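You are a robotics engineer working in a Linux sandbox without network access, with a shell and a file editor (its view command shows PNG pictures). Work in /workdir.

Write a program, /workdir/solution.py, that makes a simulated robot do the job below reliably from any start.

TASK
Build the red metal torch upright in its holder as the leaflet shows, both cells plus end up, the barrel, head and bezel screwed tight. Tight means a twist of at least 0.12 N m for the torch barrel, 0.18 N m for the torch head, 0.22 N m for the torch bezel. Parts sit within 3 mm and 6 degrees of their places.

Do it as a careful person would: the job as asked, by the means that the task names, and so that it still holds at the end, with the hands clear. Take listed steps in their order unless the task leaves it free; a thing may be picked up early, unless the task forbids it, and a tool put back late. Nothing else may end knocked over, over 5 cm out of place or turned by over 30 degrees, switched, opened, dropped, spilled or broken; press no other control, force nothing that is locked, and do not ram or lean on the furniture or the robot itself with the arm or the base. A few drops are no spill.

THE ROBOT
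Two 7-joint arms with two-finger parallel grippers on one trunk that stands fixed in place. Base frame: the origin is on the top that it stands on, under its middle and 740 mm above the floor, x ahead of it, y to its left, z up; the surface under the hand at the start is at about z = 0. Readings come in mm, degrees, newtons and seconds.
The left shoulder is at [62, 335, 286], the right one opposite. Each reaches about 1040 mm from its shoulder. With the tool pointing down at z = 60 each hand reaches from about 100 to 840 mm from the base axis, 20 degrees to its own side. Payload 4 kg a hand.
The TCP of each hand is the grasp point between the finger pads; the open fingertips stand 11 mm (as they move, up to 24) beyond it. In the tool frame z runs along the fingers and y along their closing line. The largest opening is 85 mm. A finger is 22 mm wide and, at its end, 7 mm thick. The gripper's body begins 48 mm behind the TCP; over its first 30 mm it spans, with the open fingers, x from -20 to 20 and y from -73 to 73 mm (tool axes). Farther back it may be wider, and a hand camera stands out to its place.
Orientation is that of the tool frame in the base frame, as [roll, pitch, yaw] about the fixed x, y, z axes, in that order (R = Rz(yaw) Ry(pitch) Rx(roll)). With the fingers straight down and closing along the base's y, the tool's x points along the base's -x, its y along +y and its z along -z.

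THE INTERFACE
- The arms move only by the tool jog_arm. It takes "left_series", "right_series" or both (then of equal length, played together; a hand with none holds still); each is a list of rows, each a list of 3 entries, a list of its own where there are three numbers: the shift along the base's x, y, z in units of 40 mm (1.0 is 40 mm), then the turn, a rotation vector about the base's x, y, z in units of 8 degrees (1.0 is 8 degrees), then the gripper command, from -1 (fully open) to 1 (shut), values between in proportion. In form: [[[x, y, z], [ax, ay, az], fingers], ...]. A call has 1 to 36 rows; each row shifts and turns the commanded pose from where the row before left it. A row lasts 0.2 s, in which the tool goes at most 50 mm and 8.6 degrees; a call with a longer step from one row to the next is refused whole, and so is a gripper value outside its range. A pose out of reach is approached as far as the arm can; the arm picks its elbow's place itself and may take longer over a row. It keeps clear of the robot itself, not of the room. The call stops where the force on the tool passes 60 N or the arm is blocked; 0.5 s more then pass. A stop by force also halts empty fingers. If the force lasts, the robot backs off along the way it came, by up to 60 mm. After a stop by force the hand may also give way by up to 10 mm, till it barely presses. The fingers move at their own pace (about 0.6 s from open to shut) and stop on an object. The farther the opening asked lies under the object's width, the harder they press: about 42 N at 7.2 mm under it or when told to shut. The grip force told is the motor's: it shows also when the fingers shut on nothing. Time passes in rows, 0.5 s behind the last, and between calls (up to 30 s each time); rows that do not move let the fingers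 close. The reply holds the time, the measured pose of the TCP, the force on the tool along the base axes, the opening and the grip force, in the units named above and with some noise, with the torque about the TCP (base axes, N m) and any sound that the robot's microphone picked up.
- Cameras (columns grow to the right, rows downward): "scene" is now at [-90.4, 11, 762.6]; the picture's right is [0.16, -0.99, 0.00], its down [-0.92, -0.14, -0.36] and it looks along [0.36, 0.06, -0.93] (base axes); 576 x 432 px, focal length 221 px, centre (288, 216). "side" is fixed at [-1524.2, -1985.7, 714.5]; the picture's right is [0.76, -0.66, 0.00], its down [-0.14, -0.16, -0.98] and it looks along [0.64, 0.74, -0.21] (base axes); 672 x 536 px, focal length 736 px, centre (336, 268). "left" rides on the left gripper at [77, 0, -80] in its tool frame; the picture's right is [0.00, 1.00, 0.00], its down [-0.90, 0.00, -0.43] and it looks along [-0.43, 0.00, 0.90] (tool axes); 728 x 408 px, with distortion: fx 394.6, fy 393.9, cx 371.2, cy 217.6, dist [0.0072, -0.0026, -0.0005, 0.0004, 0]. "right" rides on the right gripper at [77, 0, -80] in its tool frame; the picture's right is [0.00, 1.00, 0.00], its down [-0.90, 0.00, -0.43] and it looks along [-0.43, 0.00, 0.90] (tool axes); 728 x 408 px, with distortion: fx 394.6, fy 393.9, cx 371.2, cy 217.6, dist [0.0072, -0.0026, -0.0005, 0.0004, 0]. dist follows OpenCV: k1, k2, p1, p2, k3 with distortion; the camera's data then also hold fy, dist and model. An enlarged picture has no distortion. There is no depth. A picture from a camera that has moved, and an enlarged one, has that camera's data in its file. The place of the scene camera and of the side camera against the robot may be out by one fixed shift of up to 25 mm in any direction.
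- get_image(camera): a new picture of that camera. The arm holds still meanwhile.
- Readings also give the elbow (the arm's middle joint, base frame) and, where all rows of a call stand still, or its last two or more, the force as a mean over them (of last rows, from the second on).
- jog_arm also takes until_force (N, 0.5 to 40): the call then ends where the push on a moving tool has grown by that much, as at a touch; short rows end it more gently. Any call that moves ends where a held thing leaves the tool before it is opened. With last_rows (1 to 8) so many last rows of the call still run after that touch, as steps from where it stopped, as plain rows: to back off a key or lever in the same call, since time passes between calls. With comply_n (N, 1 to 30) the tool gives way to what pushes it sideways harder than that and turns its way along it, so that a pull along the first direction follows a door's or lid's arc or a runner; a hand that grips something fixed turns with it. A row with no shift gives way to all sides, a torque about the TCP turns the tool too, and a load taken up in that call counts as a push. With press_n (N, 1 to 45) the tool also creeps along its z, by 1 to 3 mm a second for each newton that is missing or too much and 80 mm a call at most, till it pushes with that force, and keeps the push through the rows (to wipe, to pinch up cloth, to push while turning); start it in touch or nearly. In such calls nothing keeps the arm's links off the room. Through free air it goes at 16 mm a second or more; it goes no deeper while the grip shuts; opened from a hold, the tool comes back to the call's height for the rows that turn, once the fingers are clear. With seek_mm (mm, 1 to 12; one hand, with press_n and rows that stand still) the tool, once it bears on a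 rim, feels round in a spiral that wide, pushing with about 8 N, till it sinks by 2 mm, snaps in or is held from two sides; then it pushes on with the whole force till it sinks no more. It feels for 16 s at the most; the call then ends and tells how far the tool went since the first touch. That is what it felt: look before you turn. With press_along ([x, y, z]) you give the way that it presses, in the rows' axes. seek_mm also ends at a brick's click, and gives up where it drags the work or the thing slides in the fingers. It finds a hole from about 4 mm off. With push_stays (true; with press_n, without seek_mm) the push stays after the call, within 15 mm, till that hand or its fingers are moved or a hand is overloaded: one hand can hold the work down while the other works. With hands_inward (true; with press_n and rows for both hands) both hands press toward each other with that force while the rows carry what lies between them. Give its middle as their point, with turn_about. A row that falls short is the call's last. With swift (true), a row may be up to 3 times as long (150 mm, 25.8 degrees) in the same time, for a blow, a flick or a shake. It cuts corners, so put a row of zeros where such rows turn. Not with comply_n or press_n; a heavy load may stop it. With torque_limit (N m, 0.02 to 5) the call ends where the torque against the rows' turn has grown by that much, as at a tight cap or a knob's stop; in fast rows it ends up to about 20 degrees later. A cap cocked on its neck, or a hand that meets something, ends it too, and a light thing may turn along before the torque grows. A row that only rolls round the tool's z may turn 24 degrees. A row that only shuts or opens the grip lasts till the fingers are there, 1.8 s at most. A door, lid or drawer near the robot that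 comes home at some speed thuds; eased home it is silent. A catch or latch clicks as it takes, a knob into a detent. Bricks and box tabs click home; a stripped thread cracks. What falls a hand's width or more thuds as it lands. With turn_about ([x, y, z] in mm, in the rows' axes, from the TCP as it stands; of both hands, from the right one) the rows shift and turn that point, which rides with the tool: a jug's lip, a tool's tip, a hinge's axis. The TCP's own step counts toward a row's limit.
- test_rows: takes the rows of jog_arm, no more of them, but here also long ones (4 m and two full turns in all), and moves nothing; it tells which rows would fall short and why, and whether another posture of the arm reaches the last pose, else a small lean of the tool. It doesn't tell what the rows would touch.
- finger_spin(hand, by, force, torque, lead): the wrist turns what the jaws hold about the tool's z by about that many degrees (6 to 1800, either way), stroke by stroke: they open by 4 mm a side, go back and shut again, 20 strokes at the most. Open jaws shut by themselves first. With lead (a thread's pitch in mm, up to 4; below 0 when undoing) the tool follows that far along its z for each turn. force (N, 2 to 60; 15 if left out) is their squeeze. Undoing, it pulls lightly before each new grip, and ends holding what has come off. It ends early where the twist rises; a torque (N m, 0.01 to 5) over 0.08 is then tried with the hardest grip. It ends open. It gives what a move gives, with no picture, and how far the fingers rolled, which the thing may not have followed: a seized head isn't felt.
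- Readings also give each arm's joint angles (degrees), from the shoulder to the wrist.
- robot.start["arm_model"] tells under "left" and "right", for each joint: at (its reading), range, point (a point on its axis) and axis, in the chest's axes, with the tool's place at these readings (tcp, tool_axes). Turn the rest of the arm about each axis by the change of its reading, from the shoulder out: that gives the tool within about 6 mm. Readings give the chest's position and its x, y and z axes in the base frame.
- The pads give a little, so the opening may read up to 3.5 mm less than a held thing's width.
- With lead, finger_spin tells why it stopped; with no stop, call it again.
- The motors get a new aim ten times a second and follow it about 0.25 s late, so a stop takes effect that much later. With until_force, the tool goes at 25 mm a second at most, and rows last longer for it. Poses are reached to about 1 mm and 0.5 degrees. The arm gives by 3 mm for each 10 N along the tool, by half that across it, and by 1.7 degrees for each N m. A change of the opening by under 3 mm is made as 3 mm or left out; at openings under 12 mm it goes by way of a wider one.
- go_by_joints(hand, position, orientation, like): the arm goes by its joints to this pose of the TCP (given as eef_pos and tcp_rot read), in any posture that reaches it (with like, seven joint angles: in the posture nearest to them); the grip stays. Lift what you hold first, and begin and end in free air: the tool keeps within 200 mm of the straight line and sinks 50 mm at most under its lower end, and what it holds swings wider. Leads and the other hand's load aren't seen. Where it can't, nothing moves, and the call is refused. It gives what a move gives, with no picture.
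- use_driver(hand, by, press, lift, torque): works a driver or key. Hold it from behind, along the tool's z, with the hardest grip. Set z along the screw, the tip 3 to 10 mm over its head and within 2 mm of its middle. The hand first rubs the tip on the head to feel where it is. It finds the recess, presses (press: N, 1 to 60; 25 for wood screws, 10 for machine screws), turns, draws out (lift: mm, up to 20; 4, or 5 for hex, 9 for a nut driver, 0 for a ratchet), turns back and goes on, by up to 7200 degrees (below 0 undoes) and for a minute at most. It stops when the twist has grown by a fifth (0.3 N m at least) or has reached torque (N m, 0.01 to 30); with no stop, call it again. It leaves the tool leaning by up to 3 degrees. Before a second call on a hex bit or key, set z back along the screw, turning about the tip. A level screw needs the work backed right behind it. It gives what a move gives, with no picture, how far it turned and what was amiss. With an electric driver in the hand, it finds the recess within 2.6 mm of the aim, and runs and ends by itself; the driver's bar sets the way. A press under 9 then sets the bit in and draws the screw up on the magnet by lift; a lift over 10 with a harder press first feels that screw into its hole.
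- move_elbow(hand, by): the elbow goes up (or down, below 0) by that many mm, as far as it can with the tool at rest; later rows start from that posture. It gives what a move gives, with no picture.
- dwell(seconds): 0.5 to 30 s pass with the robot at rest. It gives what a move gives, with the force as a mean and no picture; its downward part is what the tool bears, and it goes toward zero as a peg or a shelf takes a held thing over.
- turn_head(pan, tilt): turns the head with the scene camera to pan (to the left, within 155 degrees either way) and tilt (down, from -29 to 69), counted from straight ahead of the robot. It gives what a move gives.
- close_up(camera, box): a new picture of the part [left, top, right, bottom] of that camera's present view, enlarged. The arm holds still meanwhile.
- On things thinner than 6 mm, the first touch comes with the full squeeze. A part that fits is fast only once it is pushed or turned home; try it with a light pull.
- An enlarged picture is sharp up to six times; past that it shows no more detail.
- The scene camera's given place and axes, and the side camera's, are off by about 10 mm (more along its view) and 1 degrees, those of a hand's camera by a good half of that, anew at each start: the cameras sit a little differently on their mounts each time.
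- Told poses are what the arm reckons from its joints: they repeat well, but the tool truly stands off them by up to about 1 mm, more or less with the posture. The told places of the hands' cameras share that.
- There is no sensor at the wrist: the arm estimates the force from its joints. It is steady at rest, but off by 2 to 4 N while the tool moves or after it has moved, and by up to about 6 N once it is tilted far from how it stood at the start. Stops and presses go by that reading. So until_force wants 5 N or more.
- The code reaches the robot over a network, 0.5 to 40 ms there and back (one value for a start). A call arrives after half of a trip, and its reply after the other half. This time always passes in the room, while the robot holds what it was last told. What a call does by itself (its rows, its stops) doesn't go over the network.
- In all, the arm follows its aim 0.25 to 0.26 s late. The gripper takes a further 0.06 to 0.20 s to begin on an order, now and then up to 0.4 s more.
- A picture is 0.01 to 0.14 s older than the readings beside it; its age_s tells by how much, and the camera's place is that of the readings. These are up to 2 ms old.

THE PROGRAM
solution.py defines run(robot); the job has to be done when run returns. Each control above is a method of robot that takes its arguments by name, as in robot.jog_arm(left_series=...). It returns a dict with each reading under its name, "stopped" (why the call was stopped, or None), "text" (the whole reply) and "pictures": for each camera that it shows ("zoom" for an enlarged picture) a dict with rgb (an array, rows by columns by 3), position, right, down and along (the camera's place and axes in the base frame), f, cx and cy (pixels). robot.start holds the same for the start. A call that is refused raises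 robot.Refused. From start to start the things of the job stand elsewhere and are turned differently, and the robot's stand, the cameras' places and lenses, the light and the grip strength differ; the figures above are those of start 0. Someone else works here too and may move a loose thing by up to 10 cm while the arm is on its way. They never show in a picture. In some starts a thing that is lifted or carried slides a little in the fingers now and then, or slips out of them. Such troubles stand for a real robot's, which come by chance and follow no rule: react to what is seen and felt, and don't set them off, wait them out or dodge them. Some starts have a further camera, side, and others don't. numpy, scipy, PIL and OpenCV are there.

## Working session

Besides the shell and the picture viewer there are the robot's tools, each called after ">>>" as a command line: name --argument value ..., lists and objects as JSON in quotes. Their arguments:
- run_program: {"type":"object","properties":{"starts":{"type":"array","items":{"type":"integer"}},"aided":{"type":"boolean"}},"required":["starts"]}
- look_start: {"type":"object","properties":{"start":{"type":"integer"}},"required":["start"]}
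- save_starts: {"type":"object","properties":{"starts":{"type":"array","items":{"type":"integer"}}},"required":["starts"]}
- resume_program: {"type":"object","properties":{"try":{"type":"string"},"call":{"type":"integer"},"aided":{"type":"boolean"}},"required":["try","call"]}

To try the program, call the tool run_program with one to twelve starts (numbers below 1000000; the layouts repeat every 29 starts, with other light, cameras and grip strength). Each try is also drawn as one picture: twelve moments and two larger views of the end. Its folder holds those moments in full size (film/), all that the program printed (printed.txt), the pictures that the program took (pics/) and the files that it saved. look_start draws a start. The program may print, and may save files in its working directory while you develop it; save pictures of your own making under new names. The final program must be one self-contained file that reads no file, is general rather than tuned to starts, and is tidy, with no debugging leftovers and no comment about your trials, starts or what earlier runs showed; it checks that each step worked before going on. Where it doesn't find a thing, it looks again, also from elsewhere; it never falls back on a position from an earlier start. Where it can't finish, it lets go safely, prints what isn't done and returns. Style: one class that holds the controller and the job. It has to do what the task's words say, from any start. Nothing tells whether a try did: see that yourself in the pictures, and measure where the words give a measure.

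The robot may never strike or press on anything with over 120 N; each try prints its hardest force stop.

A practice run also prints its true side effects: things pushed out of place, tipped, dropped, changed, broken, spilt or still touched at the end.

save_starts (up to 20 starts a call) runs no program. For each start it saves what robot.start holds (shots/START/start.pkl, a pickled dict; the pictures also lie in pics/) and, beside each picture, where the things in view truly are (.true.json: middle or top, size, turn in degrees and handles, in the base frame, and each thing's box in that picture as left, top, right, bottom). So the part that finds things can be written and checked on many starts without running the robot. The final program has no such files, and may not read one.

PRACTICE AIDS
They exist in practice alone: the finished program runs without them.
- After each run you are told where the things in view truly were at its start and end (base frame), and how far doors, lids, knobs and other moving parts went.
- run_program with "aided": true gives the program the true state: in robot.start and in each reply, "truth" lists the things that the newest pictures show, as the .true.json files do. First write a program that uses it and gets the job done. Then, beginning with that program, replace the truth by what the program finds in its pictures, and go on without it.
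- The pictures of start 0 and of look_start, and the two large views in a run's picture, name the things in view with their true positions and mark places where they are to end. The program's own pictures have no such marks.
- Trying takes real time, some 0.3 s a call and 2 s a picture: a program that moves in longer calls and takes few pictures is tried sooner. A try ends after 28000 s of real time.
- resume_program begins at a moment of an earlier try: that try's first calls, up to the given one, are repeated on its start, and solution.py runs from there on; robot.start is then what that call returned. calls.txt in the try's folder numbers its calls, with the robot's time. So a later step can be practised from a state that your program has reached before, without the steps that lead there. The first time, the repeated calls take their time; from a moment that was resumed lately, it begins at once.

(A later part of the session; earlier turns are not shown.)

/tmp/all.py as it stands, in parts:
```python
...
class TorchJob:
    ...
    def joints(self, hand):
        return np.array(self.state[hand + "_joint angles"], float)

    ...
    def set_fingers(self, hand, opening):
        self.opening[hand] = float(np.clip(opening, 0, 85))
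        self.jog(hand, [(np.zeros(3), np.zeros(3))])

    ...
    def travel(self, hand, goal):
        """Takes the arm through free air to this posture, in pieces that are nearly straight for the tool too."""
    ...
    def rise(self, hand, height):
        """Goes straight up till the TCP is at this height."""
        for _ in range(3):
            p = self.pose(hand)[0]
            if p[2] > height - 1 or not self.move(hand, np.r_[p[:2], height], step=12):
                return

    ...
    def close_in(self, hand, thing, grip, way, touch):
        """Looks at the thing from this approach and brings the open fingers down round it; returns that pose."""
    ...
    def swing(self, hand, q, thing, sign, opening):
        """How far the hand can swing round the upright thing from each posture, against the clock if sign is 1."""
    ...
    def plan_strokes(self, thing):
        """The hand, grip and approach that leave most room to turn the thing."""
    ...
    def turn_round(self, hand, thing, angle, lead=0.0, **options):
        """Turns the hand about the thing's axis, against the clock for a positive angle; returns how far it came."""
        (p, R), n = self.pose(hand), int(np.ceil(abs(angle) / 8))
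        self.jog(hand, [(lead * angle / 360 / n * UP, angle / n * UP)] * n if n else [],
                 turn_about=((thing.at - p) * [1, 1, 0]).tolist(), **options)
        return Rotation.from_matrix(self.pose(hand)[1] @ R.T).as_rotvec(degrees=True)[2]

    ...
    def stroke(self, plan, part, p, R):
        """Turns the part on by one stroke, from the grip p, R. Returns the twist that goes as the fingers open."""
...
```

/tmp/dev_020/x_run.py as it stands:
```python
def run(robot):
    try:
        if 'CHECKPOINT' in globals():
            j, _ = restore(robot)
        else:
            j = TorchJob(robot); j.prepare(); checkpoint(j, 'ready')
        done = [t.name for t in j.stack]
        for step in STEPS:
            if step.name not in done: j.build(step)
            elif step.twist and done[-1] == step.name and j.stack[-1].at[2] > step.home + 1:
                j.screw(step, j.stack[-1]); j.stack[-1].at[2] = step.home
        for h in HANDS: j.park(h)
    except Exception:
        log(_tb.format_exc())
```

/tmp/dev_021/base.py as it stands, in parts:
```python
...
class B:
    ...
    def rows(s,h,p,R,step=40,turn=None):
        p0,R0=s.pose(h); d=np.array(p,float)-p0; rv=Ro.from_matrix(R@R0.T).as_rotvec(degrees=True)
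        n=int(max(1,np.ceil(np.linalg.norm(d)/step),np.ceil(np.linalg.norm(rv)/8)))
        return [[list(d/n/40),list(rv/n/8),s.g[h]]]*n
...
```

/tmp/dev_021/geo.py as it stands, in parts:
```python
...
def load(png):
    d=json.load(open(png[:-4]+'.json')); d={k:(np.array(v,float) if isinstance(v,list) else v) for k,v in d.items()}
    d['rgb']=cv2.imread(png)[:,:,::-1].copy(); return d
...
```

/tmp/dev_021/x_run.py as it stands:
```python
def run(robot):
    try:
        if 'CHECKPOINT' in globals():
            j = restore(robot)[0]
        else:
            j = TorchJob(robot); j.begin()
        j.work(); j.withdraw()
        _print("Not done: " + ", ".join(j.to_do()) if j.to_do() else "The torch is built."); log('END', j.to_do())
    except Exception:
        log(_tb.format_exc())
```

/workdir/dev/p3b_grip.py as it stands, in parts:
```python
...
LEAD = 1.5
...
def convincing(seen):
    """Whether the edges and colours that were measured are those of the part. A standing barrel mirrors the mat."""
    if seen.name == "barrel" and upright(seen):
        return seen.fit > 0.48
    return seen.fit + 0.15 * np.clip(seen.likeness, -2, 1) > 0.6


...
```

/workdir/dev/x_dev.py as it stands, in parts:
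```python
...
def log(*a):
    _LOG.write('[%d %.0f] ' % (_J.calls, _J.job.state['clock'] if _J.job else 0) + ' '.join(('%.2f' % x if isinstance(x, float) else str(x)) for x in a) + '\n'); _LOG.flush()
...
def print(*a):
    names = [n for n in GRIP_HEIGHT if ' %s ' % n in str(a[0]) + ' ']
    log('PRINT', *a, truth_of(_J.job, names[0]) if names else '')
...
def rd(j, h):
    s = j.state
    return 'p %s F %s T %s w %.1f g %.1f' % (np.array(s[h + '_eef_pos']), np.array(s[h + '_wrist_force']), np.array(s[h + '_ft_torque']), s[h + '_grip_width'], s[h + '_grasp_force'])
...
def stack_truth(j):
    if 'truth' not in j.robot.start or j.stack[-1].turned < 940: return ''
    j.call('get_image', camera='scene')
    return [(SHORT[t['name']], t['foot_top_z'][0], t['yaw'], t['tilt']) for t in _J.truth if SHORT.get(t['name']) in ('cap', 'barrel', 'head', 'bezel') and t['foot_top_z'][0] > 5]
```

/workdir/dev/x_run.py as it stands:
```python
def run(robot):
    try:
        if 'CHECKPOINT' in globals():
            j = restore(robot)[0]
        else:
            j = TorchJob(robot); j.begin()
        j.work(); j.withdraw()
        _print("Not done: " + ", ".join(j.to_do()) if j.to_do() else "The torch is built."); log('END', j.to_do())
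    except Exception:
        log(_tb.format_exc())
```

```bash
cd /workdir/dev; python3 - <<'E'
import pickle, numpy as np
from types import SimpleNamespace
D=pickle.load(open('/tmp/meas.pkl','rb'))
for n,S in D.items(): print(n, sorted(round(float(s[1].likeness),2) for s in S)[:6])
def sub(f,a,b):
    s=open(f).read(); assert s.count(a)==1,(f,a,s.count(a)); open(f,'w').write(s.replace(a,b))
sub('p3b_grip.py',"return seen.fit + 0.15 * np.clip(seen.likeness, -2, 1) > 0.6","return seen.likeness > -0.2 and seen.fit + 0.15 * min(seen.likeness, 1) > 0.6")
E
./build.sh x_dev.py x_run.py; rm -rf ../runs/021_start{31,37,44,50,55}/k*.pkl
```

```text
cap [0.85, 0.88, 0.94, 0.95, 0.97, 1.01]
barrel_lying [1.72, 1.73, 1.74, 1.75, 1.76, 1.79]
barrel [-0.88, -0.85, -0.78, -0.75, -0.74, -0.7]
cell [1.45, 1.52, 1.59, 1.62, 1.63, 1.64]
led [0.96, 1.0, 1.02, 1.09, 1.12, 1.13]
head [0.25, 0.26, 0.3, 0.32, 0.33, 0.55]
reflector [1.15, 1.34, 1.59, 1.89, 1.91, 1.96]
lens [0.87, 0.87, 1.37, 1.42, 2.11, 2.12]
bezel [1.16, 1.4, 1.43, 1.43, 1.46, 1.74]
cell_lying [0.4, 0.56, 0.67, 0.76]
```

>>> run_program --starts '[32,41,43,52,56,46,33,34,35,36,38,39]' --aided true

```text
start 32: the program ran to its end; ended at 995 s after 679 calls; force stops 0; side effects: none; picture: runs/024_start32/film.png
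truly, at the start (base frame, mm): tail cap middle [80.0, -142.0, 16.0], turned 57.0 degrees; round cell middle [189.0, 254.0, 25.0], turned 74.0 degrees; round cell middle [250.0, 229.0, 25.0], turned 103.0 degrees; led holder middle [139.0, -113.0, 7.0], turned 178.0 degrees; wide reflector middle [300.0, -182.0, 12.0], turned -171.0 degrees; round lens middle [13.0, -182.0, 5.0], turned -101.0 degrees; torch barrel middle [160.0, 102.0, 66.0], turned -112.0 degrees; torch head middle [357.0, -278.0, 21.0], turned -152.0 degrees; torch bezel middle [272.0, 17.0, 10.0], turned -53.0 degrees; reflector carton middle [535.0, 315.0, 60.0], turned -88.0 degrees; leaflet middle [467.0, -14.0, 133.0], turned -90.0 degrees; lens carton middle [540.0, -370.0, 45.0], turned -93.0 degrees; barrel peg middle [160.0, 102.0, 14.0], turned -112.0 degrees
truly, at the end (base frame, mm): tail cap middle [175.0, -20.0, 24.0], turned 31.0 degrees; round cell middle [174.0, -20.0, 114.0], turned 29.0 degrees; round cell middle [175.0, -20.0, 64.0], turned 122.0 degrees; led holder middle [175.0, -21.0, 147.0], turned 175.0 degrees; wide reflector middle [175.0, -20.0, 169.0], turned 157.0 degrees; round lens middle [175.0, -20.0, 180.0], turned -95.0 degrees; torch barrel middle [175.0, -20.0, 88.0], turned -112.0 degrees; torch head middle [175.0, -20.0, 156.0], turned 137.0 degrees; torch bezel middle [175.0, -20.0, 178.0], turned -45.0 degrees
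The torch is built.

start 41: the program ran to its end; ended at 1464 s after 964 calls; force stops 0; side effects: none; picture: runs/024_start41/film.png
truly, at the start (base frame, mm): tail cap middle [47.0, 639.0, 16.0], turned 26.0 degrees; round cell middle [117.0, 660.0, 25.0], turned -104.0 degrees; led holder middle [40.0, 104.0, 7.0], turned 110.0 degrees; wide reflector middle [158.0, 120.0, 12.0], turned -166.0 degrees; round lens middle [130.0, 204.0, 5.0], turned -157.0 degrees; torch barrel middle [264.0, 196.0, 16.0], turned 164.0 degrees; torch head middle [294.0, 400.0, 21.0], turned -168.0 degrees; torch bezel middle [221.0, 35.0, 10.0], turned -28.0 degrees; reflector carton middle [535.0, 715.0, 60.0], turned -88.0 degrees; leaflet middle [458.0, 377.0, 133.0], turned -86.0 degrees; barrel peg middle [245.0, 530.0, 14.0], turned -90.0 degrees; lens carton middle [540.0, 30.0, 45.0], turned -93.0 degrees; burnt module middle [245.0, -160.0, 20.0], turned -70.0 degrees; thumb nut middle [175.0, -273.0, 123.0], turned -90.0 degrees
truly, at the end (base frame, mm): tail cap middle [175.0, 380.0, 24.0], turned -90.0 degrees; round cell middle [175.0, 380.0, 114.0], turned -113.0 degrees; led holder middle [175.0, 379.0, 147.0], turned 46.0 degrees; wide reflector middle [175.0, 380.0, 169.0], turned -96.0 degrees; round lens middle [174.0, 380.0, 180.0], turned -46.0 degrees; torch barrel middle [175.0, 380.0, 88.0], turned -65.0 degrees; torch head middle [175.0, 380.0, 156.0], turned 143.0 degrees; torch bezel middle [175.0, 380.0, 178.0], turned 20.0 degrees
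The torch is built.

start 43: the program ran to its end; ended at 1351 s after 843 calls; force stops 0; side effects: none; picture: runs/024_start43/film.png
truly, at the start (base frame, mm): tail cap middle [314.0, -313.0, 16.0], turned -52.0 degrees; round cell middle [277.0, -527.0, 25.0], turned 107.0 degrees; round cell middle [197.0, -596.0, 25.0], turned 163.0 degrees; led holder middle [302.0, -167.0, 7.0], turned 95.0 degrees; wide reflector middle [205.0, -187.0, 12.0], turned -37.0 degrees; round lens middle [133.0, 38.0, 5.0], turned -75.0 degrees; torch barrel middle [23.0, -190.0, 16.0], turned -78.0 degrees; torch head middle [188.0, -438.0, 21.0], turned -167.0 degrees; torch bezel middle [115.0, -120.0, 10.0], turned 174.0 degrees; barrel peg middle [105.0, -480.0, 14.0], turned 90.0 degrees
truly, at the end (base frame, mm): tail cap middle [175.0, -330.0, 24.0], turned -90.0 degrees; round cell middle [174.0, -330.0, 114.0], turned 145.0 degrees; round cell middle [176.0, -330.0, 64.0], turned -170.0 degrees; led holder middle [175.0, -330.0, 147.0], turned 109.0 degrees; wide reflector middle [175.0, -330.0, 169.0], turned -28.0 degrees; round lens middle [175.0, -330.0, 180.0], turned -32.0 degrees; torch barrel middle [175.0, -330.0, 88.0], turned -57.0 degrees; torch head middle [175.0, -330.0, 156.0], turned -168.0 degrees; torch bezel middle [175.0, -330.0, 178.0], turned 172.0 degrees
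The torch is built.

start 52: the program ran to its end; ended at 1398 s after 870 calls; force stops 0; side effects: none; picture: runs/024_start52/film.png
truly, at the start (base frame, mm): tail cap middle [156.0, -627.0, 16.0], turned 167.0 degrees; round cell middle [264.0, -464.0, 25.0], turned -91.0 degrees; round cell middle [159.0, -542.0, 25.0], turned -85.0 degrees; led holder middle [337.0, -286.0, 7.0], turned -159.0 degrees; wide reflector middle [310.0, -81.0, 12.0], turned 34.0 degrees; round lens middle [253.0, -163.0, 5.0], turned -62.0 degrees; torch barrel middle [38.0, -189.0, 16.0], turned -63.0 degrees; torch head middle [133.0, -126.0, 21.0], turned -31.0 degrees; torch bezel middle [196.0, 26.0, 10.0], turned -117.0 degrees; barrel peg middle [105.0, -480.0, 14.0], turned 90.0 degrees
truly, at the end (base frame, mm): tail cap middle [175.0, -330.0, 24.0], turned 150.0 degrees; round cell middle [175.0, -330.0, 114.0], turned -63.0 degrees; round cell middle [175.0, -329.0, 64.0], turned -26.0 degrees; led holder middle [175.0, -330.0, 147.0], turned 163.0 degrees; wide reflector middle [175.0, -330.0, 169.0], turned -49.0 degrees; round lens middle [175.0, -331.0, 180.0], turned -134.0 degrees; torch barrel middle [175.0, -330.0, 88.0], turned -5.0 degrees; torch head middle [175.0, -330.0, 156.0], turned -72.0 degrees; torch bezel middle [175.0, -330.0, 178.0], turned -117.0 degrees
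The torch is built.

start 56: the program ran to its end; ended at 1242 s after 888 calls; force stops 0; side effects: none; picture: runs/024_start56/film.png
truly, at the start (base frame, mm): tail cap middle [70.0, 550.0, 16.0], turned -108.0 degrees; round cell middle [8.0, 440.0, 25.0], turned 59.0 degrees; round cell middle [280.0, 494.0, 25.0], turned 153.0 degrees; led holder middle [25.0, 137.0, 7.0], turned -129.0 degrees; wide reflector middle [45.0, 196.0, 12.0], turned -95.0 degrees; round lens middle [223.0, 54.0, 5.0], turned 135.0 degrees; torch barrel middle [314.0, 147.0, 16.0], turned 56.0 degrees; torch head middle [337.0, 377.0, 21.0], turned 40.0 degrees; torch bezel middle [312.0, 86.0, 10.0], turned -159.0 degrees; reflector carton middle [535.0, 615.0, 60.0], turned -88.0 degrees; leaflet middle [514.0, 266.0, 133.0], turned -90.0 degrees; lens carton middle [540.0, -70.0, 45.0], turned -93.0 degrees; barrel peg middle [245.0, 430.0, 14.0], turned -90.0 degrees
truly, at the end (base frame, mm): tail cap middle [175.0, 280.0, 24.0], turned -147.0 degrees; round cell middle [175.0, 280.0, 114.0], turned 24.0 degrees; round cell middle [176.0, 280.0, 64.0], turned 63.0 degrees; led holder middle [176.0, 280.0, 147.0], turned -151.0 degrees; wide reflector middle [175.0, 280.0, 169.0], turned 12.0 degrees; round lens middle [175.0, 280.0, 180.0], turned 125.0 degrees; torch barrel middle [175.0, 280.0, 88.0], turned -42.0 degrees; torch head middle [175.0, 280.0, 156.0], turned -57.0 degrees; torch bezel middle [175.0, 280.0, 178.0], turned 171.0 degrees
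The torch is built.

start 46: the program ran to its end; ended at 1074 s after 731 calls; force stops 0; side effects: none; picture: runs/024_start46/film.png
truly, at the start (base frame, mm): tail cap middle [190.0, 381.0, 16.0], turned 180.0 degrees; round cell middle [91.0, 759.0, 25.0], turned -100.0 degrees; round cell middle [173.0, 719.0, 25.0], turned -55.0 degrees; led holder middle [55.0, 433.0, 7.0], turned -152.0 degrees; wide reflector middle [47.0, 596.0, 12.0], turned 121.0 degrees; round lens middle [166.0, 201.0, 5.0], turned 141.0 degrees; torch barrel middle [312.0, 544.0, 16.0], turned -136.0 degrees; torch head middle [324.0, 736.0, 21.0], turned -41.0 degrees; torch bezel middle [318.0, 446.0, 10.0], turned -88.0 degrees; thumb nut middle [175.0, -73.0, 123.0], turned -90.0 degrees; leaflet middle [494.0, -120.0, 133.0], turned -90.0 degrees; burnt module middle [245.0, 40.0, 20.0], turned -70.0 degrees; lantern hood middle [175.0, -120.0, 120.0], turned -90.0 degrees; lantern globe middle [175.0, -120.0, 78.0], turned -90.0 degrees; barrel peg middle [245.0, 730.0, 14.0], turned -90.0 degrees; thumb nut middle [175.0, -167.0, 123.0], turned -90.0 degrees
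truly, at the end (base frame, mm): tail cap middle [175.0, 580.0, 24.0], turned 150.0 degrees; round cell middle [175.0, 581.0, 114.0], turned -137.0 degrees; round cell middle [175.0, 581.0, 64.0], turned -70.0 degrees; led holder middle [175.0, 579.0, 147.0], turned -111.0 degrees; wide reflector middle [175.0, 580.0, 169.0], turned 113.0 degrees; round lens middle [175.0, 580.0, 180.0], turned -104.0 degrees; torch barrel middle [175.0, 580.0, 88.0], turned -46.0 degrees; torch head middle [175.0, 580.0, 156.0], turned -51.0 degrees; torch bezel middle [175.0, 580.0, 178.0], turned -14.0 degrees
solution.py:1546: UserWarning: Gimbal lock detected. Setting third angle to zero since it is not possible to uniquely determine all angles.
  way = ways[self.travel_to_any(hand, [way.q for way in ways])]
The torch is built.

start 33: the program ran to its end; ended at 1125 s after 740 calls; force stops 0; side effects: none; picture: runs/024_start33/film.png
truly, at the start (base frame, mm): tail cap middle [209.0, 331.0, 16.0], turned -39.0 degrees; round cell middle [52.0, 131.0, 25.0], turned -60.0 degrees; round cell middle [245.0, 275.0, 25.0], turned -6.0 degrees; led holder middle [-39.0, -233.0, 7.0], turned -169.0 degrees; wide reflector middle [222.0, -237.0, 12.0], turned 35.0 degrees; round lens middle [300.0, -219.0, 5.0], turned 14.0 degrees; torch barrel middle [265.0, 162.0, 16.0], turned -96.0 degrees; torch head middle [226.0, 85.0, 21.0], turned 23.0 degrees; torch bezel middle [216.0, -20.0, 10.0], turned 5.0 degrees; leaflet middle [453.0, 17.0, 133.0], turned -89.0 degrees; reflector carton middle [485.0, 365.0, 60.0], turned -88.0 degrees; barrel peg middle [196.0, 192.0, 14.0], turned -67.0 degrees; lens carton middle [490.0, -320.0, 45.0], turned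 -93.0 degrees
truly, at the end (base frame, mm): tail cap middle [125.0, 30.0, 24.0], turned 32.0 degrees; round cell middle [125.0, 31.0, 64.0], turned -85.0 degrees; round cell middle [125.0, 30.0, 114.0], turned -30.0 degrees; led holder middle [125.0, 30.0, 147.0], turned 176.0 degrees; wide reflector middle [125.0, 30.0, 169.0], turned -1.0 degrees; round lens middle [125.0, 30.0, 180.0], turned -26.0 degrees; torch barrel middle [125.0, 30.0, 88.0], turned -43.0 degrees; torch head middle [125.0, 30.0, 156.0], turned 2.0 degrees; torch bezel middle [125.0, 30.0, 178.0], turned -39.0 degrees
The torch is built.

start 34: the program ran to its end; ended at 1145 s after 764 calls; force stops 0; side effects: none; picture: runs/024_start34/film.png
truly, at the start (base frame, mm): tail cap middle [58.0, -78.0, 16.0], turned -3.0 degrees; round cell middle [115.0, 131.0, 25.0], turned -61.0 degrees; round cell middle [185.0, 274.0, 25.0], turned 62.0 degrees; led holder middle [99.0, 46.0, 7.0], turned 49.0 degrees; wide reflector middle [76.0, -222.0, 12.0], turned -100.0 degrees; round lens middle [159.0, -303.0, 5.0], turned -14.0 degrees; torch barrel middle [292.0, -156.0, 16.0], turned 123.0 degrees; torch head middle [297.0, -238.0, 21.0], turned -8.0 degrees; torch bezel middle [289.0, -338.0, 10.0], turned -93.0 degrees; leaflet middle [494.0, -720.0, 133.0], turned -90.0 degrees; leaflet middle [490.0, -44.0, 133.0], turned -93.0 degrees; thumb nut middle [175.0, -673.0, 123.0], turned -90.0 degrees; lens carton middle [540.0, -370.0, 45.0], turned -93.0 degrees; burnt module middle [245.0, -560.0, 20.0], turned -70.0 degrees; lantern hood middle [175.0, -720.0, 120.0], turned -90.0 degrees; thumb nut middle [175.0, -767.0, 123.0], turned -90.0 degrees
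truly, at the end (base frame, mm): tail cap middle [175.0, -20.0, 24.0], turned 92.0 degrees; round cell middle [174.0, -20.0, 64.0], turned 60.0 degrees; led holder middle [175.0, -19.0, 147.0], turned 23.0 degrees; wide reflector middle [175.0, -20.0, 169.0], turned -109.0 degrees; round lens middle [175.0, -20.0, 180.0], turned -34.0 degrees; torch barrel middle [175.0, -20.0, 88.0], turned -178.0 degrees; torch head middle [175.0, -20.0, 156.0], turned -61.0 degrees; torch bezel middle [175.0, -20.0, 178.0], turned -139.0 degrees
The torch is built.

start 35: the program ran to its end; ended at 1124 s after 768 calls; force stops 0; side effects: none; picture: runs/024_start35/film.png
truly, at the start (base frame, mm): tail cap middle [120.0, 165.0, 16.0], turned -69.0 degrees; round cell middle [59.0, 232.0, 25.0], turned -15.0 degrees; round cell middle [146.0, 378.0, 25.0], turned -121.0 degrees; led holder middle [-1.0, -124.0, 7.0], turned 53.0 degrees; wide reflector middle [137.0, -198.0, 12.0], turned 167.0 degrees; round lens middle [307.0, -108.0, 5.0], turned -157.0 degrees; torch barrel middle [330.0, 224.0, 16.0], turned -117.0 degrees; torch head middle [321.0, 72.0, 21.0], turned 123.0 degrees; torch bezel middle [268.0, -23.0, 10.0], turned 60.0 degrees; leaflet middle [497.0, 70.0, 133.0], turned -89.0 degrees; reflector carton middle [535.0, 415.0, 60.0], turned -88.0 degrees; barrel peg middle [245.0, 230.0, 14.0], turned -90.0 degrees; lens carton middle [540.0, -270.0, 45.0], turned -93.0 degrees
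truly, at the end (base frame, mm): tail cap middle [175.0, 80.0, 24.0], turned -91.0 degrees; round cell middle [176.0, 80.0, 114.0], turned -20.0 degrees; round cell middle [174.0, 80.0, 64.0], turned -109.0 degrees; led holder middle [175.0, 79.0, 147.0], turned 75.0 degrees; wide reflector middle [175.0, 80.0, 169.0], turned 146.0 degrees; round lens middle [175.0, 79.0, 180.0], turned 164.0 degrees; torch barrel middle [175.0, 80.0, 88.0], turned 160.0 degrees; torch head middle [175.0, 80.0, 156.0], turned 79.0 degrees; torch bezel middle [175.0, 80.0, 178.0], turned 70.0 degrees
The torch is built.

start 36: the program ran to its end; ended at 1573 s after 918 calls; force stops 0; side effects: none; picture: runs/024_start36/film.png
truly, at the start (base frame, mm): tail cap middle [353.0, 213.0, 16.0], turned 31.0 degrees; round cell middle [135.0, 233.0, 25.0], turned -115.0 degrees; round cell middle [238.0, 326.0, 25.0], turned 47.0 degrees; led holder middle [52.0, 80.0, 7.0], turned 154.0 degrees; wide reflector middle [291.0, -248.0, 12.0], turned 132.0 degrees; round lens middle [371.0, -249.0, 5.0], turned -83.0 degrees; torch barrel middle [185.0, 405.0, 16.0], turned -155.0 degrees; torch head middle [277.0, -148.0, 21.0], turned 42.0 degrees; torch bezel middle [260.0, 30.0, 10.0], turned 144.0 degrees; leaflet middle [509.0, 66.0, 133.0], turned -87.0 degrees; reflector carton middle [535.0, 415.0, 60.0], turned -88.0 degrees; barrel peg middle [245.0, 230.0, 14.0], turned -90.0 degrees
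truly, at the end (base frame, mm): tail cap middle [175.0, 80.0, 24.0], turned -27.0 degrees; round cell middle [175.0, 80.0, 114.0], turned -131.0 degrees; round cell middle [175.0, 80.0, 64.0], turned 136.0 degrees; led holder middle [176.0, 80.0, 147.0], turned 108.0 degrees; wide reflector middle [175.0, 80.0, 169.0], turned 85.0 degrees; round lens middle [175.0, 80.0, 180.0], turned -55.0 degrees; torch barrel middle [175.0, 80.0, 88.0], turned 174.0 degrees; torch head middle [175.0, 80.0, 156.0], turned -7.0 degrees; torch bezel middle [175.0, 80.0, 178.0], turned 156.0 degrees
The torch is built.

start 38: the program ran to its end; ended at 1148 s after 759 calls; force stops 0; side effects: none; picture: runs/024_start38/film.png
truly, at the start (base frame, mm): tail cap middle [98.0, 124.0, 16.0], turned -122.0 degrees; round cell middle [21.0, 101.0, 25.0], turned -99.0 degrees; round cell middle [110.0, 195.0, 25.0], turned -81.0 degrees; led holder middle [67.0, -210.0, 7.0], turned 50.0 degrees; wide reflector middle [264.0, -30.0, 12.0], turned -73.0 degrees; round lens middle [340.0, -226.0, 5.0], turned -134.0 degrees; torch barrel middle [277.0, 245.0, 16.0], turned -36.0 degrees; torch head middle [336.0, 132.0, 21.0], turned 150.0 degrees; torch bezel middle [264.0, -182.0, 10.0], turned -83.0 degrees; reflector carton middle [535.0, 315.0, 60.0], turned -88.0 degrees; leaflet middle [492.0, -43.0, 133.0], turned -92.0 degrees; barrel peg middle [245.0, 130.0, 14.0], turned -90.0 degrees; lens carton middle [540.0, -370.0, 45.0], turned -93.0 degrees
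truly, at the end (base frame, mm): tail cap middle [175.0, -20.0, 24.0], turned -91.0 degrees; round cell middle [175.0, -21.0, 114.0], turned -124.0 degrees; round cell middle [175.0, -20.0, 64.0], turned -79.0 degrees; led holder middle [175.0, -20.0, 147.0], turned 44.0 degrees; wide reflector middle [175.0, -20.0, 169.0], turned -85.0 degrees; round lens middle [175.0, -20.0, 180.0], turned -168.0 degrees; torch barrel middle [175.0, -20.0, 88.0], turned 59.0 degrees; torch head middle [175.0, -20.0, 156.0], turned 77.0 degrees; torch bezel middle [175.0, -20.0, 178.0], turned -133.0 degrees
The torch is built.

start 39: the program ran to its end; ended at 1043 s after 709 calls; force stops 0; side effects: none; picture: runs/024_start39/film.png
truly, at the start (base frame, mm): tail cap middle [178.0, -149.0, 16.0], turned 69.0 degrees; round cell middle [125.0, 163.0, 25.0], turned -5.0 degrees; round cell middle [315.0, 120.0, 25.0], turned -109.0 degrees; led holder middle [93.0, 65.0, 7.0], turned 116.0 degrees; wide reflector middle [281.0, -65.0, 12.0], turned -118.0 degrees; round lens middle [320.0, -167.0, 5.0], turned 105.0 degrees; torch barrel middle [118.0, -134.0, 16.0], turned -158.0 degrees; torch head middle [284.0, 35.0, 21.0], turned -21.0 degrees; torch bezel middle [229.0, -266.0, 10.0], turned 52.0 degrees; leaflet middle [518.0, -25.0, 133.0], turned -90.0 degrees; lens carton middle [540.0, -370.0, 45.0], turned -93.0 degrees; leaflet middle [494.0, -720.0, 133.0], turned -90.0 degrees; burnt module middle [245.0, -560.0, 20.0], turned -70.0 degrees; thumb nut middle [175.0, -673.0, 123.0], turned -90.0 degrees; lantern hood middle [175.0, -720.0, 120.0], turned -90.0 degrees; lantern globe middle [175.0, -720.0, 78.0], turned -90.0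 degrees
truly, at the end (base frame, mm): tail cap middle [175.0, -20.0, 24.0], turned 29.0 degrees; round cell middle [175.0, -20.0, 114.0], turned -1.0 degrees; round cell middle [176.0, -20.0, 64.0], turned -108.0 degrees; led holder middle [175.0, -20.0, 147.0], turned 106.0 degrees; wide reflector middle [175.0, -20.0, 169.0], turned -114.0 degrees; round lens middle [175.0, -20.0, 180.0], turned 69.0 degrees; torch barrel middle [175.0, -20.0, 88.0], turned 14.0 degrees; torch head middle [175.0, -20.0, 156.0], turned -21.0 degrees; torch bezel middle [175.0, -20.0, 178.0], turned 5.0 degrees
The torch is built.
```

```bash
cd /workdir/runs; for d in 024_*; do echo "== $d"; grep "PRINT\|!!\|sought\|levelled\|Traceback" $d/log.txt | grep -v "torque grew" | cut -c1-190; done; grep "in place? cell" 024_start34/log.txt 024_start41/log.txt | cut -c1-200
```

```text
== 024_start32
== 024_start33
== 024_start34
[121 276] PRINT go_by_joints was refused: it found no way there; nothing moved 
[139 307] !! jog_arm ['stopped in row 6 (left hand): the held thing left the tool; the commanded pose is now the measured one']
[141 307] PRINT the barrel has slipped out of the fingers [([332.0, -130.0], -2.0, 34.0, 90)]
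[165 363] PRINT there is less room round the barrel than it seemed [([334.0, -129.0], 0.0, 34.0, 90)]
== 024_start35
[627 924] PRINT the bezel has slid in the fingers [([218.0, 55.0], 218.0, 26.0, 0)]
== 024_start36
[47 110] PRINT go_by_joints was refused: it found no way there; nothing moved 
[228 536] PRINT no hand can take the barrel to its place [([185.0, 405.0], 0.0, -155.0, 90)]
[244 604] PRINT no hand can take the barrel to its place [([185.0, 405.0], 0.0, -155.0, 90)]
== 024_start38
[74 200] PRINT the cap has moved [([65.0, 168.0], 0.0, -103.0, 0)]
== 024_start39
== 024_start41
[77 229] PRINT the cap has moved [([117.0, 578.0], 0.0, 30.0, 0)]
[123 308] !! jog_arm ['stopped in row 1 (left hand): the held thing left the tool; the commanded pose is now the measured one']
[124 308] PRINT the left hand was stopped on its way 
[390 771] PRINT go_by_joints was refused: it found no way there; nothing moved 
[570 1020] PRINT the arm has no room left to turn the head [([175.0, 380.0], 137.0, -66.0, 0)]
[769 1254] PRINT the arm has no room left to turn the bezel [([175.0, 380.0], 171.0, 158.0, 0)]
[790 1277] PRINT the arm has no room left to turn the bezel [([175.0, 380.0], 171.0, 38.0, 0)]
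[813 1301] PRINT the arm has no room left to turn the bezel [([175.0, 380.0], 170.0, -82.0, 0)]
[836 1327] PRINT the arm has no room left to turn the bezel [([175.0, 380.0], 170.0, 159.0, 0)]
[859 1352] PRINT the arm has no room left to turn the bezel [([175.0, 380.0], 169.0, 39.0, 0)]
[882 1376] PRINT the arm has no room left to turn the bezel [([175.0, 380.0], 169.0, -80.0, 0)]
[906 1402] PRINT the arm has no room left to turn the bezel [([175.0, 380.0], 168.0, 159.0, 0)]
[930 1426] PRINT the arm has no room left to turn the bezel [([175.0, 380.0], 168.0, 49.0, 0)]
== 024_start43
[119 323] PRINT there is less room round the barrel than it seemed [([23.0, -190.0], 0.0, -78.0, 90)]
[207 504] PRINT the barrel has slid in the fingers [([218.0, -331.0], 66.0, -56.0, 1)]
[439 814] !! jog_arm ['stopped in row 6 (right hand): the held thing left the tool; the commanded pose is now the measured one']
[441 815] PRINT the led has slipped out of the fingers [([304.0, -163.0], 0.0, 92.0, 0)]
== 024_start46
[589 880] PRINT the bezel has slid in the fingers [([162.0, 628.0], 216.0, -40.0, 1)]
== 024_start52
[86 231] PRINT the cap has moved [([232.0, -618.0], 0.0, 167.0, 0)]
[621 1034] !! jog_arm ['stopped in row 2 (right hand): the held thing left the tool; the commanded pose is now the measured one']
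[623 1036] PRINT the reflector has slipped out of the fingers [([310.0, -84.0], 0.0, 31.0, 0)]
[649 1082] !! jog_arm ['stopped in row 3 (right hand): the held thing left the tool; the commanded pose is now the measured one']
[651 1083] PRINT the reflector has slipped out of the fingers [([308.0, -81.0], 0.0, 32.0, 0)]
== 024_start56
[354 596] PRINT the cell has slid in the fingers [([176.0, 280.0], 157.0, 62.0, 1), ([175.0, 280.0], 39.0, 63.0, 0)]
[512 810] PRINT the arm has no room left to turn the head [([175.0, 280.0], 138.0, -36.0, 0)]
[722 1062] PRINT the arm has no room left to turn the bezel [([175.0, 280.0], 171.0, -172.0, 0)]
[744 1087] PRINT the arm has no room left to turn the bezel [([175.0, 280.0], 170.0, 68.0, 0)]
[764 1110] PRINT the arm has no room left to turn the bezel [([175.0, 280.0], 170.0, -52.0, 0)]
[787 1135] PRINT the arm has no room left to turn the bezel [([175.0, 280.0], 169.0, -172.0, 0)]
[809 1158] PRINT the arm has no room left to turn the bezel [([175.0, 280.0], 169.0, 68.0, 0)]
[832 1182] PRINT the arm has no room left to turn the bezel [([175.0, 280.0], 168.0, -52.0, 0)]
[855 1206] PRINT the arm has no room left to turn the bezel [([175.0, 280.0], 168.0, -161.0, 0)]
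024_start34/log.txt:[349 622] in place? cell [1.14 1.13 0.69] [([115.0, 131.0], 0.0, -61.0, 0), ([174.0, -20.0], 39.0, 58.0, 0)]
024_start34/log.txt:[382 660] in place? cell [-0.3   0.89 -0.18] [([175.0, -20.0], 89.0, -60.0, 0), ([174.0, -20.0], 39.0, 58.0, 0)]
024_start41/log.txt:[408 793] in place? cell [0.9  1.46 1.94] [([117.0, 660.0], 0.0, -104.0, 0), ([176.0, 380.0], 39.0, -168.0, 0)]
024_start41/log.txt:[443 837] in place? cell [-0.01  0.23 -0.52] [([175.0, 380.0], 89.0, -107.0, 0), ([176.0, 380.0], 39.0, -168.0, 0)]
```

```bash
cd /workdir; cat > dev/strokes.py <<'E'
import re, sys, ast
for run in sys.argv[1:]:
    name=None; rows=[]; base={}
    def flush():
        if rows: print(run[-7:], name, ' '.join(rows))
    for l in open(run + '/log.txt'):
        m = re.search(r'in place\? (\w+)', l)
        if m and m.group(1) in ('barrel', 'head', 'bezel'):
            flush(); name, rows = m.group(1), []; part = name
            m = re.search(r'\(\[.*?\], ([-\d.]+), ([-\d.]+), (\d+)\)', l); first = float(m.group(2)) if m else None; base = None
        m = re.search(r'strokes (\w+) (\S+)', l)
        if m and '/' not in name: name += '/' + m.group(2)
        m = re.search(r'stroke \S+ \S+ (\S+) (True|False) .*?g ([\d.]+) (.*)', l)
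        if m and (float(m.group(1)) > 1040 or m.group(2) == 'True'):
            t = re.search(r"\[\('.*\)\]", m.group(4)); s = '%d%s' % (float(m.group(1)), 'T' if m.group(2) == 'True' else '')
            if not rows: name += ' g' + m.group(3)
            if t and first is not None:
                T = {a[0]: a for a in ast.literal_eval(t.group(0))}; base = base or T
                w = lambda a: (a + 180) % 360 - 180
                if part in T: s += ':%+d' % w(first - T[part][2]) + ''.join('(%s%+d)' % (k[0], w(base[k][2] - T[k][2])) for k in T if k != part and k in base and k != 'cap') + ('L%d' % T[part][3] if T[part][3] > 1 else '')
            rows.append(s)
    flush()
E
python3 dev/strokes.py runs/024_*
```

```text
start32 barrel/0 g21.5 1070:-15 1109:+3 1121T:-1 1160:+3 1190T:-2
start32 head/0 g21.4 1069:-13(b+0) 1100T:+15(b-5) 1107T:+16(b-5)
start32 bezel/0 g21.8 1070:-11(b+0)(h+0) 1076T:-12(b-7)(h-6) 1097T:-3(b-4)(h-2)
start33 barrel/0 g24.9 658T 1069:-13 1109:+3 1112T:-1 1152:+2 1158T:-2
start33 head/0 g24.2 1070:-13(b+0) 1107T:+13(b+0) 1122T:+17(b+0)
start33 bezel/0 g24.6 1069:-13(b+0)(h+0) 1096T:+9(b-5)(h-4) 1108T:+18(b-5)(h+0)
start34 barrel/0 g30.3 1069T:-12 1101T:-2
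start34 head/0 g29.7 1070:-9(b+0) 1095T:+10(b-6) 1114T:+16(b-3)
start34 bezel/0 g29.9 1069:-11(b+0)(h+0) 1087T:-6(b-2)(h+0) 1091T:-8(b-6)(h-1) 1100T:-6(b-5)(h+0)
start35 barrel/0 g25.4 1069:-13 1079T:-4 1119:+2 1124T:-3
start35 head/0 g24.7 1070:-12(b+0) 1109:+17(b+0) 1123T:+15(b-5) 1145T:+19(b-2)
start35 bezel/0 g25.2 1069:-11(b+0)(h+0) 1093T:+11(b-5)(h-4) 1112T:+15(b-1)(h+0)
start36 barrel/0 g38.5 1069:-13 1086T:+0 1089T:-2 1096T:-2
start36 head/0 g39.2 1069:-13(b+0) 1104T:+15(b-4) 1110T:+21(b-5)
start36 bezel/0 g38.8 1070:-11(b+0)(h+0) 1074T:-13(b-5)(h-5) 1081T:-6(b-4)(h-2) 1090T:-4(b-6)(h-2)
start38 barrel/0 g20.9 1070:-14 1110:+2 1122T:-2 1134T:-3
start38 head/0 g21.1 1069:-8(b+0) 1098T:+16(b-2) 1106T:+13(b-6)
start38 bezel/0 g20.1 1069:-11(b+0)(h+0) 1101T:-3(b-4)(h+1) 1139T:+22(b+0)(h+5)
start39 barrel/0 g30.7 1070:-12 1090T:+1 1095T:-3
start39 head/0 g31.0 1069:-13(b+0) 1109T:+15(b+0) 1121T:+17(b-2)
start39 bezel/0 g31.1 1069:-11(b+0)(h+0) 1077T:-10(b-6)(h-3) 1108T:+21(b-1)(h+3)
start41 barrel/36 g30.9 1070:-12 1110:+1 1114T:-4 1125T:-4
start41 head/36 g30.5 1069:-11(b+0) 1108T:+29(b+2) 1117T:+29(b-3)
start41 bezel/36 g30.5 1069:-12(b+0)(h+0) 1085T:-6(b-2)(h-2) 1109T:+17(b-2)(h-2)
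start43 barrel/48 g29.0 1070:-12 1109:+3 1111T:-2 1120T:-2
start43 head/36 g28.3 1070:-11(b+0) 1095T:+15(b-4) 1103T:+16(b-3)
start43 bezel/48 g28.7 1070:-12(b+0)(h+0) 1082T:-4(b-2)(h+1) 1114T:+21(b-2)(h+1)
start46 barrel/0 g30.0 1069:-13 1086T:+1 1109T:+0
start46 head/0 g29.8 1070:-14(b+0) 1105T:+14(b-3) 1111T:+17(b-5)
start46 bezel/0 g29.4 1069:-11(b+0)(h+0) 1082T:-3(b-3)(h-1) 1111T:+19(b-2)(h+0)
start52 barrel/48 g39.2 1070:-12 1109:+2 1112T:-3 1119T:-3
start52 head/48 g39.5 1070:-12(b+0) 1109:+15(b+1) 1123T:+18(b-6) 1132T:+18(b-6)
start52 bezel/48 g39.1 1069:-11(b+0)(h+0) 1075T:-5(b-4)(h-2) 1100T:+19(b-1)(h+2)
start56 barrel/36 g24.2 669T 1069:-12 1087T:+1 1126:+3 1132T:-3
start56 head/36 g24.4 1070:-14(b+0) 1109T:+13(b+1) 1127T:+18(b-2)
start56 bezel/36 g24.9 1070:-11(b+0)(h+0) 1076T:-7(b-6)(h+0) 1100T:+17(b-5)(h+0)
```

```bash
cd /workdir/dev; cat > x_tq.py <<'E'
def _screw(self, part):
    plan = self.plan_strokes(part); hand = plan.hand
    p, R = self.close_in(plan.hand, part, plan.grip, plan.way, self.stack)
    offset = p - part.at
    global THREAD
    THREAD = 1050.0
    while part.turned < 1030: self.stroke(plan, part, offset, R)
    THREAD = 1080.0
    back = self.swing(hand, self.joints(hand)[None], part, 1, plan.way.opening)[0]
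    self.turn_round(hand, part, min(back, 90))
    self.set_fingers(hand, 0)
    log('EXP', part.name, rd(self, hand), stack_truth(self))
    for k in range(30):
        part.turned -= self.turn_round(hand, part, -3, LEAD)
        s = self.state
        log('EXP %.1f Tz %.2f Fz %.1f w %.1f' % (part.turned, s[hand + '_ft_torque'][2], s[hand + '_wrist_force'][2], s[hand + '_grip_width']), [(a[0], a[2]) for a in stack_truth(self)])
    self.set_fingers(hand, plan.way.opening)
    log('EXP open', rd(self, hand), stack_truth(self))
    # undo a little to feel the twist that it holds
    self.set_fingers(hand, 0)
    for k in range(14):
        part.turned -= self.turn_round(hand, part, 3 , LEAD)
        s = self.state
        log('EXP undo %.1f Tz %.2f' % (part.turned, s[hand + '_ft_torque'][2]), [(a[0], a[2]) for a in stack_truth(self)])
    for k in range(8):
        part.turned -= self.turn_round(hand, part, -6, LEAD)
        s = self.state
        log('EXP redo %.1f Tz %.2f' % (part.turned, s[hand + '_ft_torque'][2]), [(a[0], a[2]) for a in stack_truth(self)])
    self.set_fingers(hand, plan.way.opening)
    self.rise(plan.hand, p[2] + plan.way.hover)
    self.travel(plan.hand, plan.way.q)
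    part.twist = 0
TorchJob.screw = _screw
E
grep -A1 "in place? barrel" ../runs/024_start39/log.txt | cut -c1-150
```

```text
[173 335] in place? barrel [-6.16 -5.58 -0.59] [([175.0, -20.0], 35.0, 15.0, 0)]
[173 335] checkpoint 173
```

```bash
cd /workdir; ls; ls dev; ls runs | tail -30; cat dev/x_tq.py; cat dev/x_run.py; cat dev/build.sh
```

```text
__pycache__
all_starts.txt
dev
pics
runs
shots
solution.py
start0
base.py
build.sh
cp.txt
e1.py
e2.py
geo.py
kin.py
lib.py
mont.py
p0_head.py
p1_kin.py
p2_pic.py
p3_vis.py
p3a_find.py
p3b_grip.py
p4_ctl.py
p5_man.py
p6_job.py
short.sh
strokes.py
x_common.py
x_dev.py
x_dims.py
x_led.py
x_m2.py
x_m3.py
x_mech1.py
x_run.py
x_survey.py
x_tq.py
018_start0
019_start0
020_start0
020_start14
021_start30
021_start31
021_start32
021_start37
021_start41
021_start43
021_start44
021_start46
021_start50
021_start52
021_start55
021_start56
022_start32
023_start41
024_start32
024_start33
024_start34
024_start35
024_start36
024_start38
024_start39
024_start41
024_start43
024_start46
024_start52
024_start56
def _screw(self, part):
    plan = self.plan_strokes(part); hand = plan.hand
    p, R = self.close_in(plan.hand, part, plan.grip, plan.way, self.stack)
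    offset = p - part.at
    global THREAD
    THREAD = 1050.0
    while part.turned < 1030: self.stroke(plan, part, offset, R)
    THREAD = 1080.0
    back = self.swing(hand, self.joints(hand)[None], part, 1, plan.way.opening)[0]
    self.turn_round(hand, part, min(back, 90))
    self.set_fingers(hand, 0)
    log('EXP', part.name, rd(self, hand), stack_truth(self))
    for k in range(30):
        part.turned -= self.turn_round(hand, part, -3, LEAD)
        s = self.state
        log('EXP %.1f Tz %.2f Fz %.1f w %.1f' % (part.turned, s[hand + '_ft_torque'][2], s[hand + '_wrist_force'][2], s[hand + '_grip_width']), [(a[0], a[2]) for a in stack_truth(self)])
    self.set_fingers(hand, plan.way.opening)
    log('EXP open', rd(self, hand), stack_truth(self))
    # undo a little to feel the twist that it holds
    self.set_fingers(hand, 0)
    for k in range(14):
        part.turned -= self.turn_round(hand, part, 3 , LEAD)
        s = self.state
        log('EXP undo %.1f Tz %.2f' % (part.turned, s[hand + '_ft_torque'][2]), [(a[0], a[2]) for a in stack_truth(self)])
    for k in range(8):
        part.turned -= self.turn_round(hand, part, -6, LEAD)
        s = self.state
        log('EXP redo %.1f Tz %.2f' % (part.turned, s[hand + '_ft_torque'][2]), [(a[0], a[2]) for a in stack_truth(self)])
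    self.set_fingers(hand, plan.way.opening)
    self.rise(plan.hand, p[2] + plan.way.hover)
    self.travel(plan.hand, plan.way.q)
    part.twist = 0
TorchJob.screw = _screw
def run(robot):
    try:
        if 'CHECKPOINT' in globals():
            j = restore(robot)[0]
        else:
            j = TorchJob(robot); j.begin()
        j.work(); j.withdraw()
        _print("Not done: " + ", ".join(j.to_do()) if j.to_do() else "The torch is built."); log('END', j.to_do())
    except Exception:
        log(_tb.format_exc())
#!/bin/bash
cd /workdir/dev; cat p[0-9]*.py "$@" > ../solution.py; python3 -m py_compile ../solution.py
```

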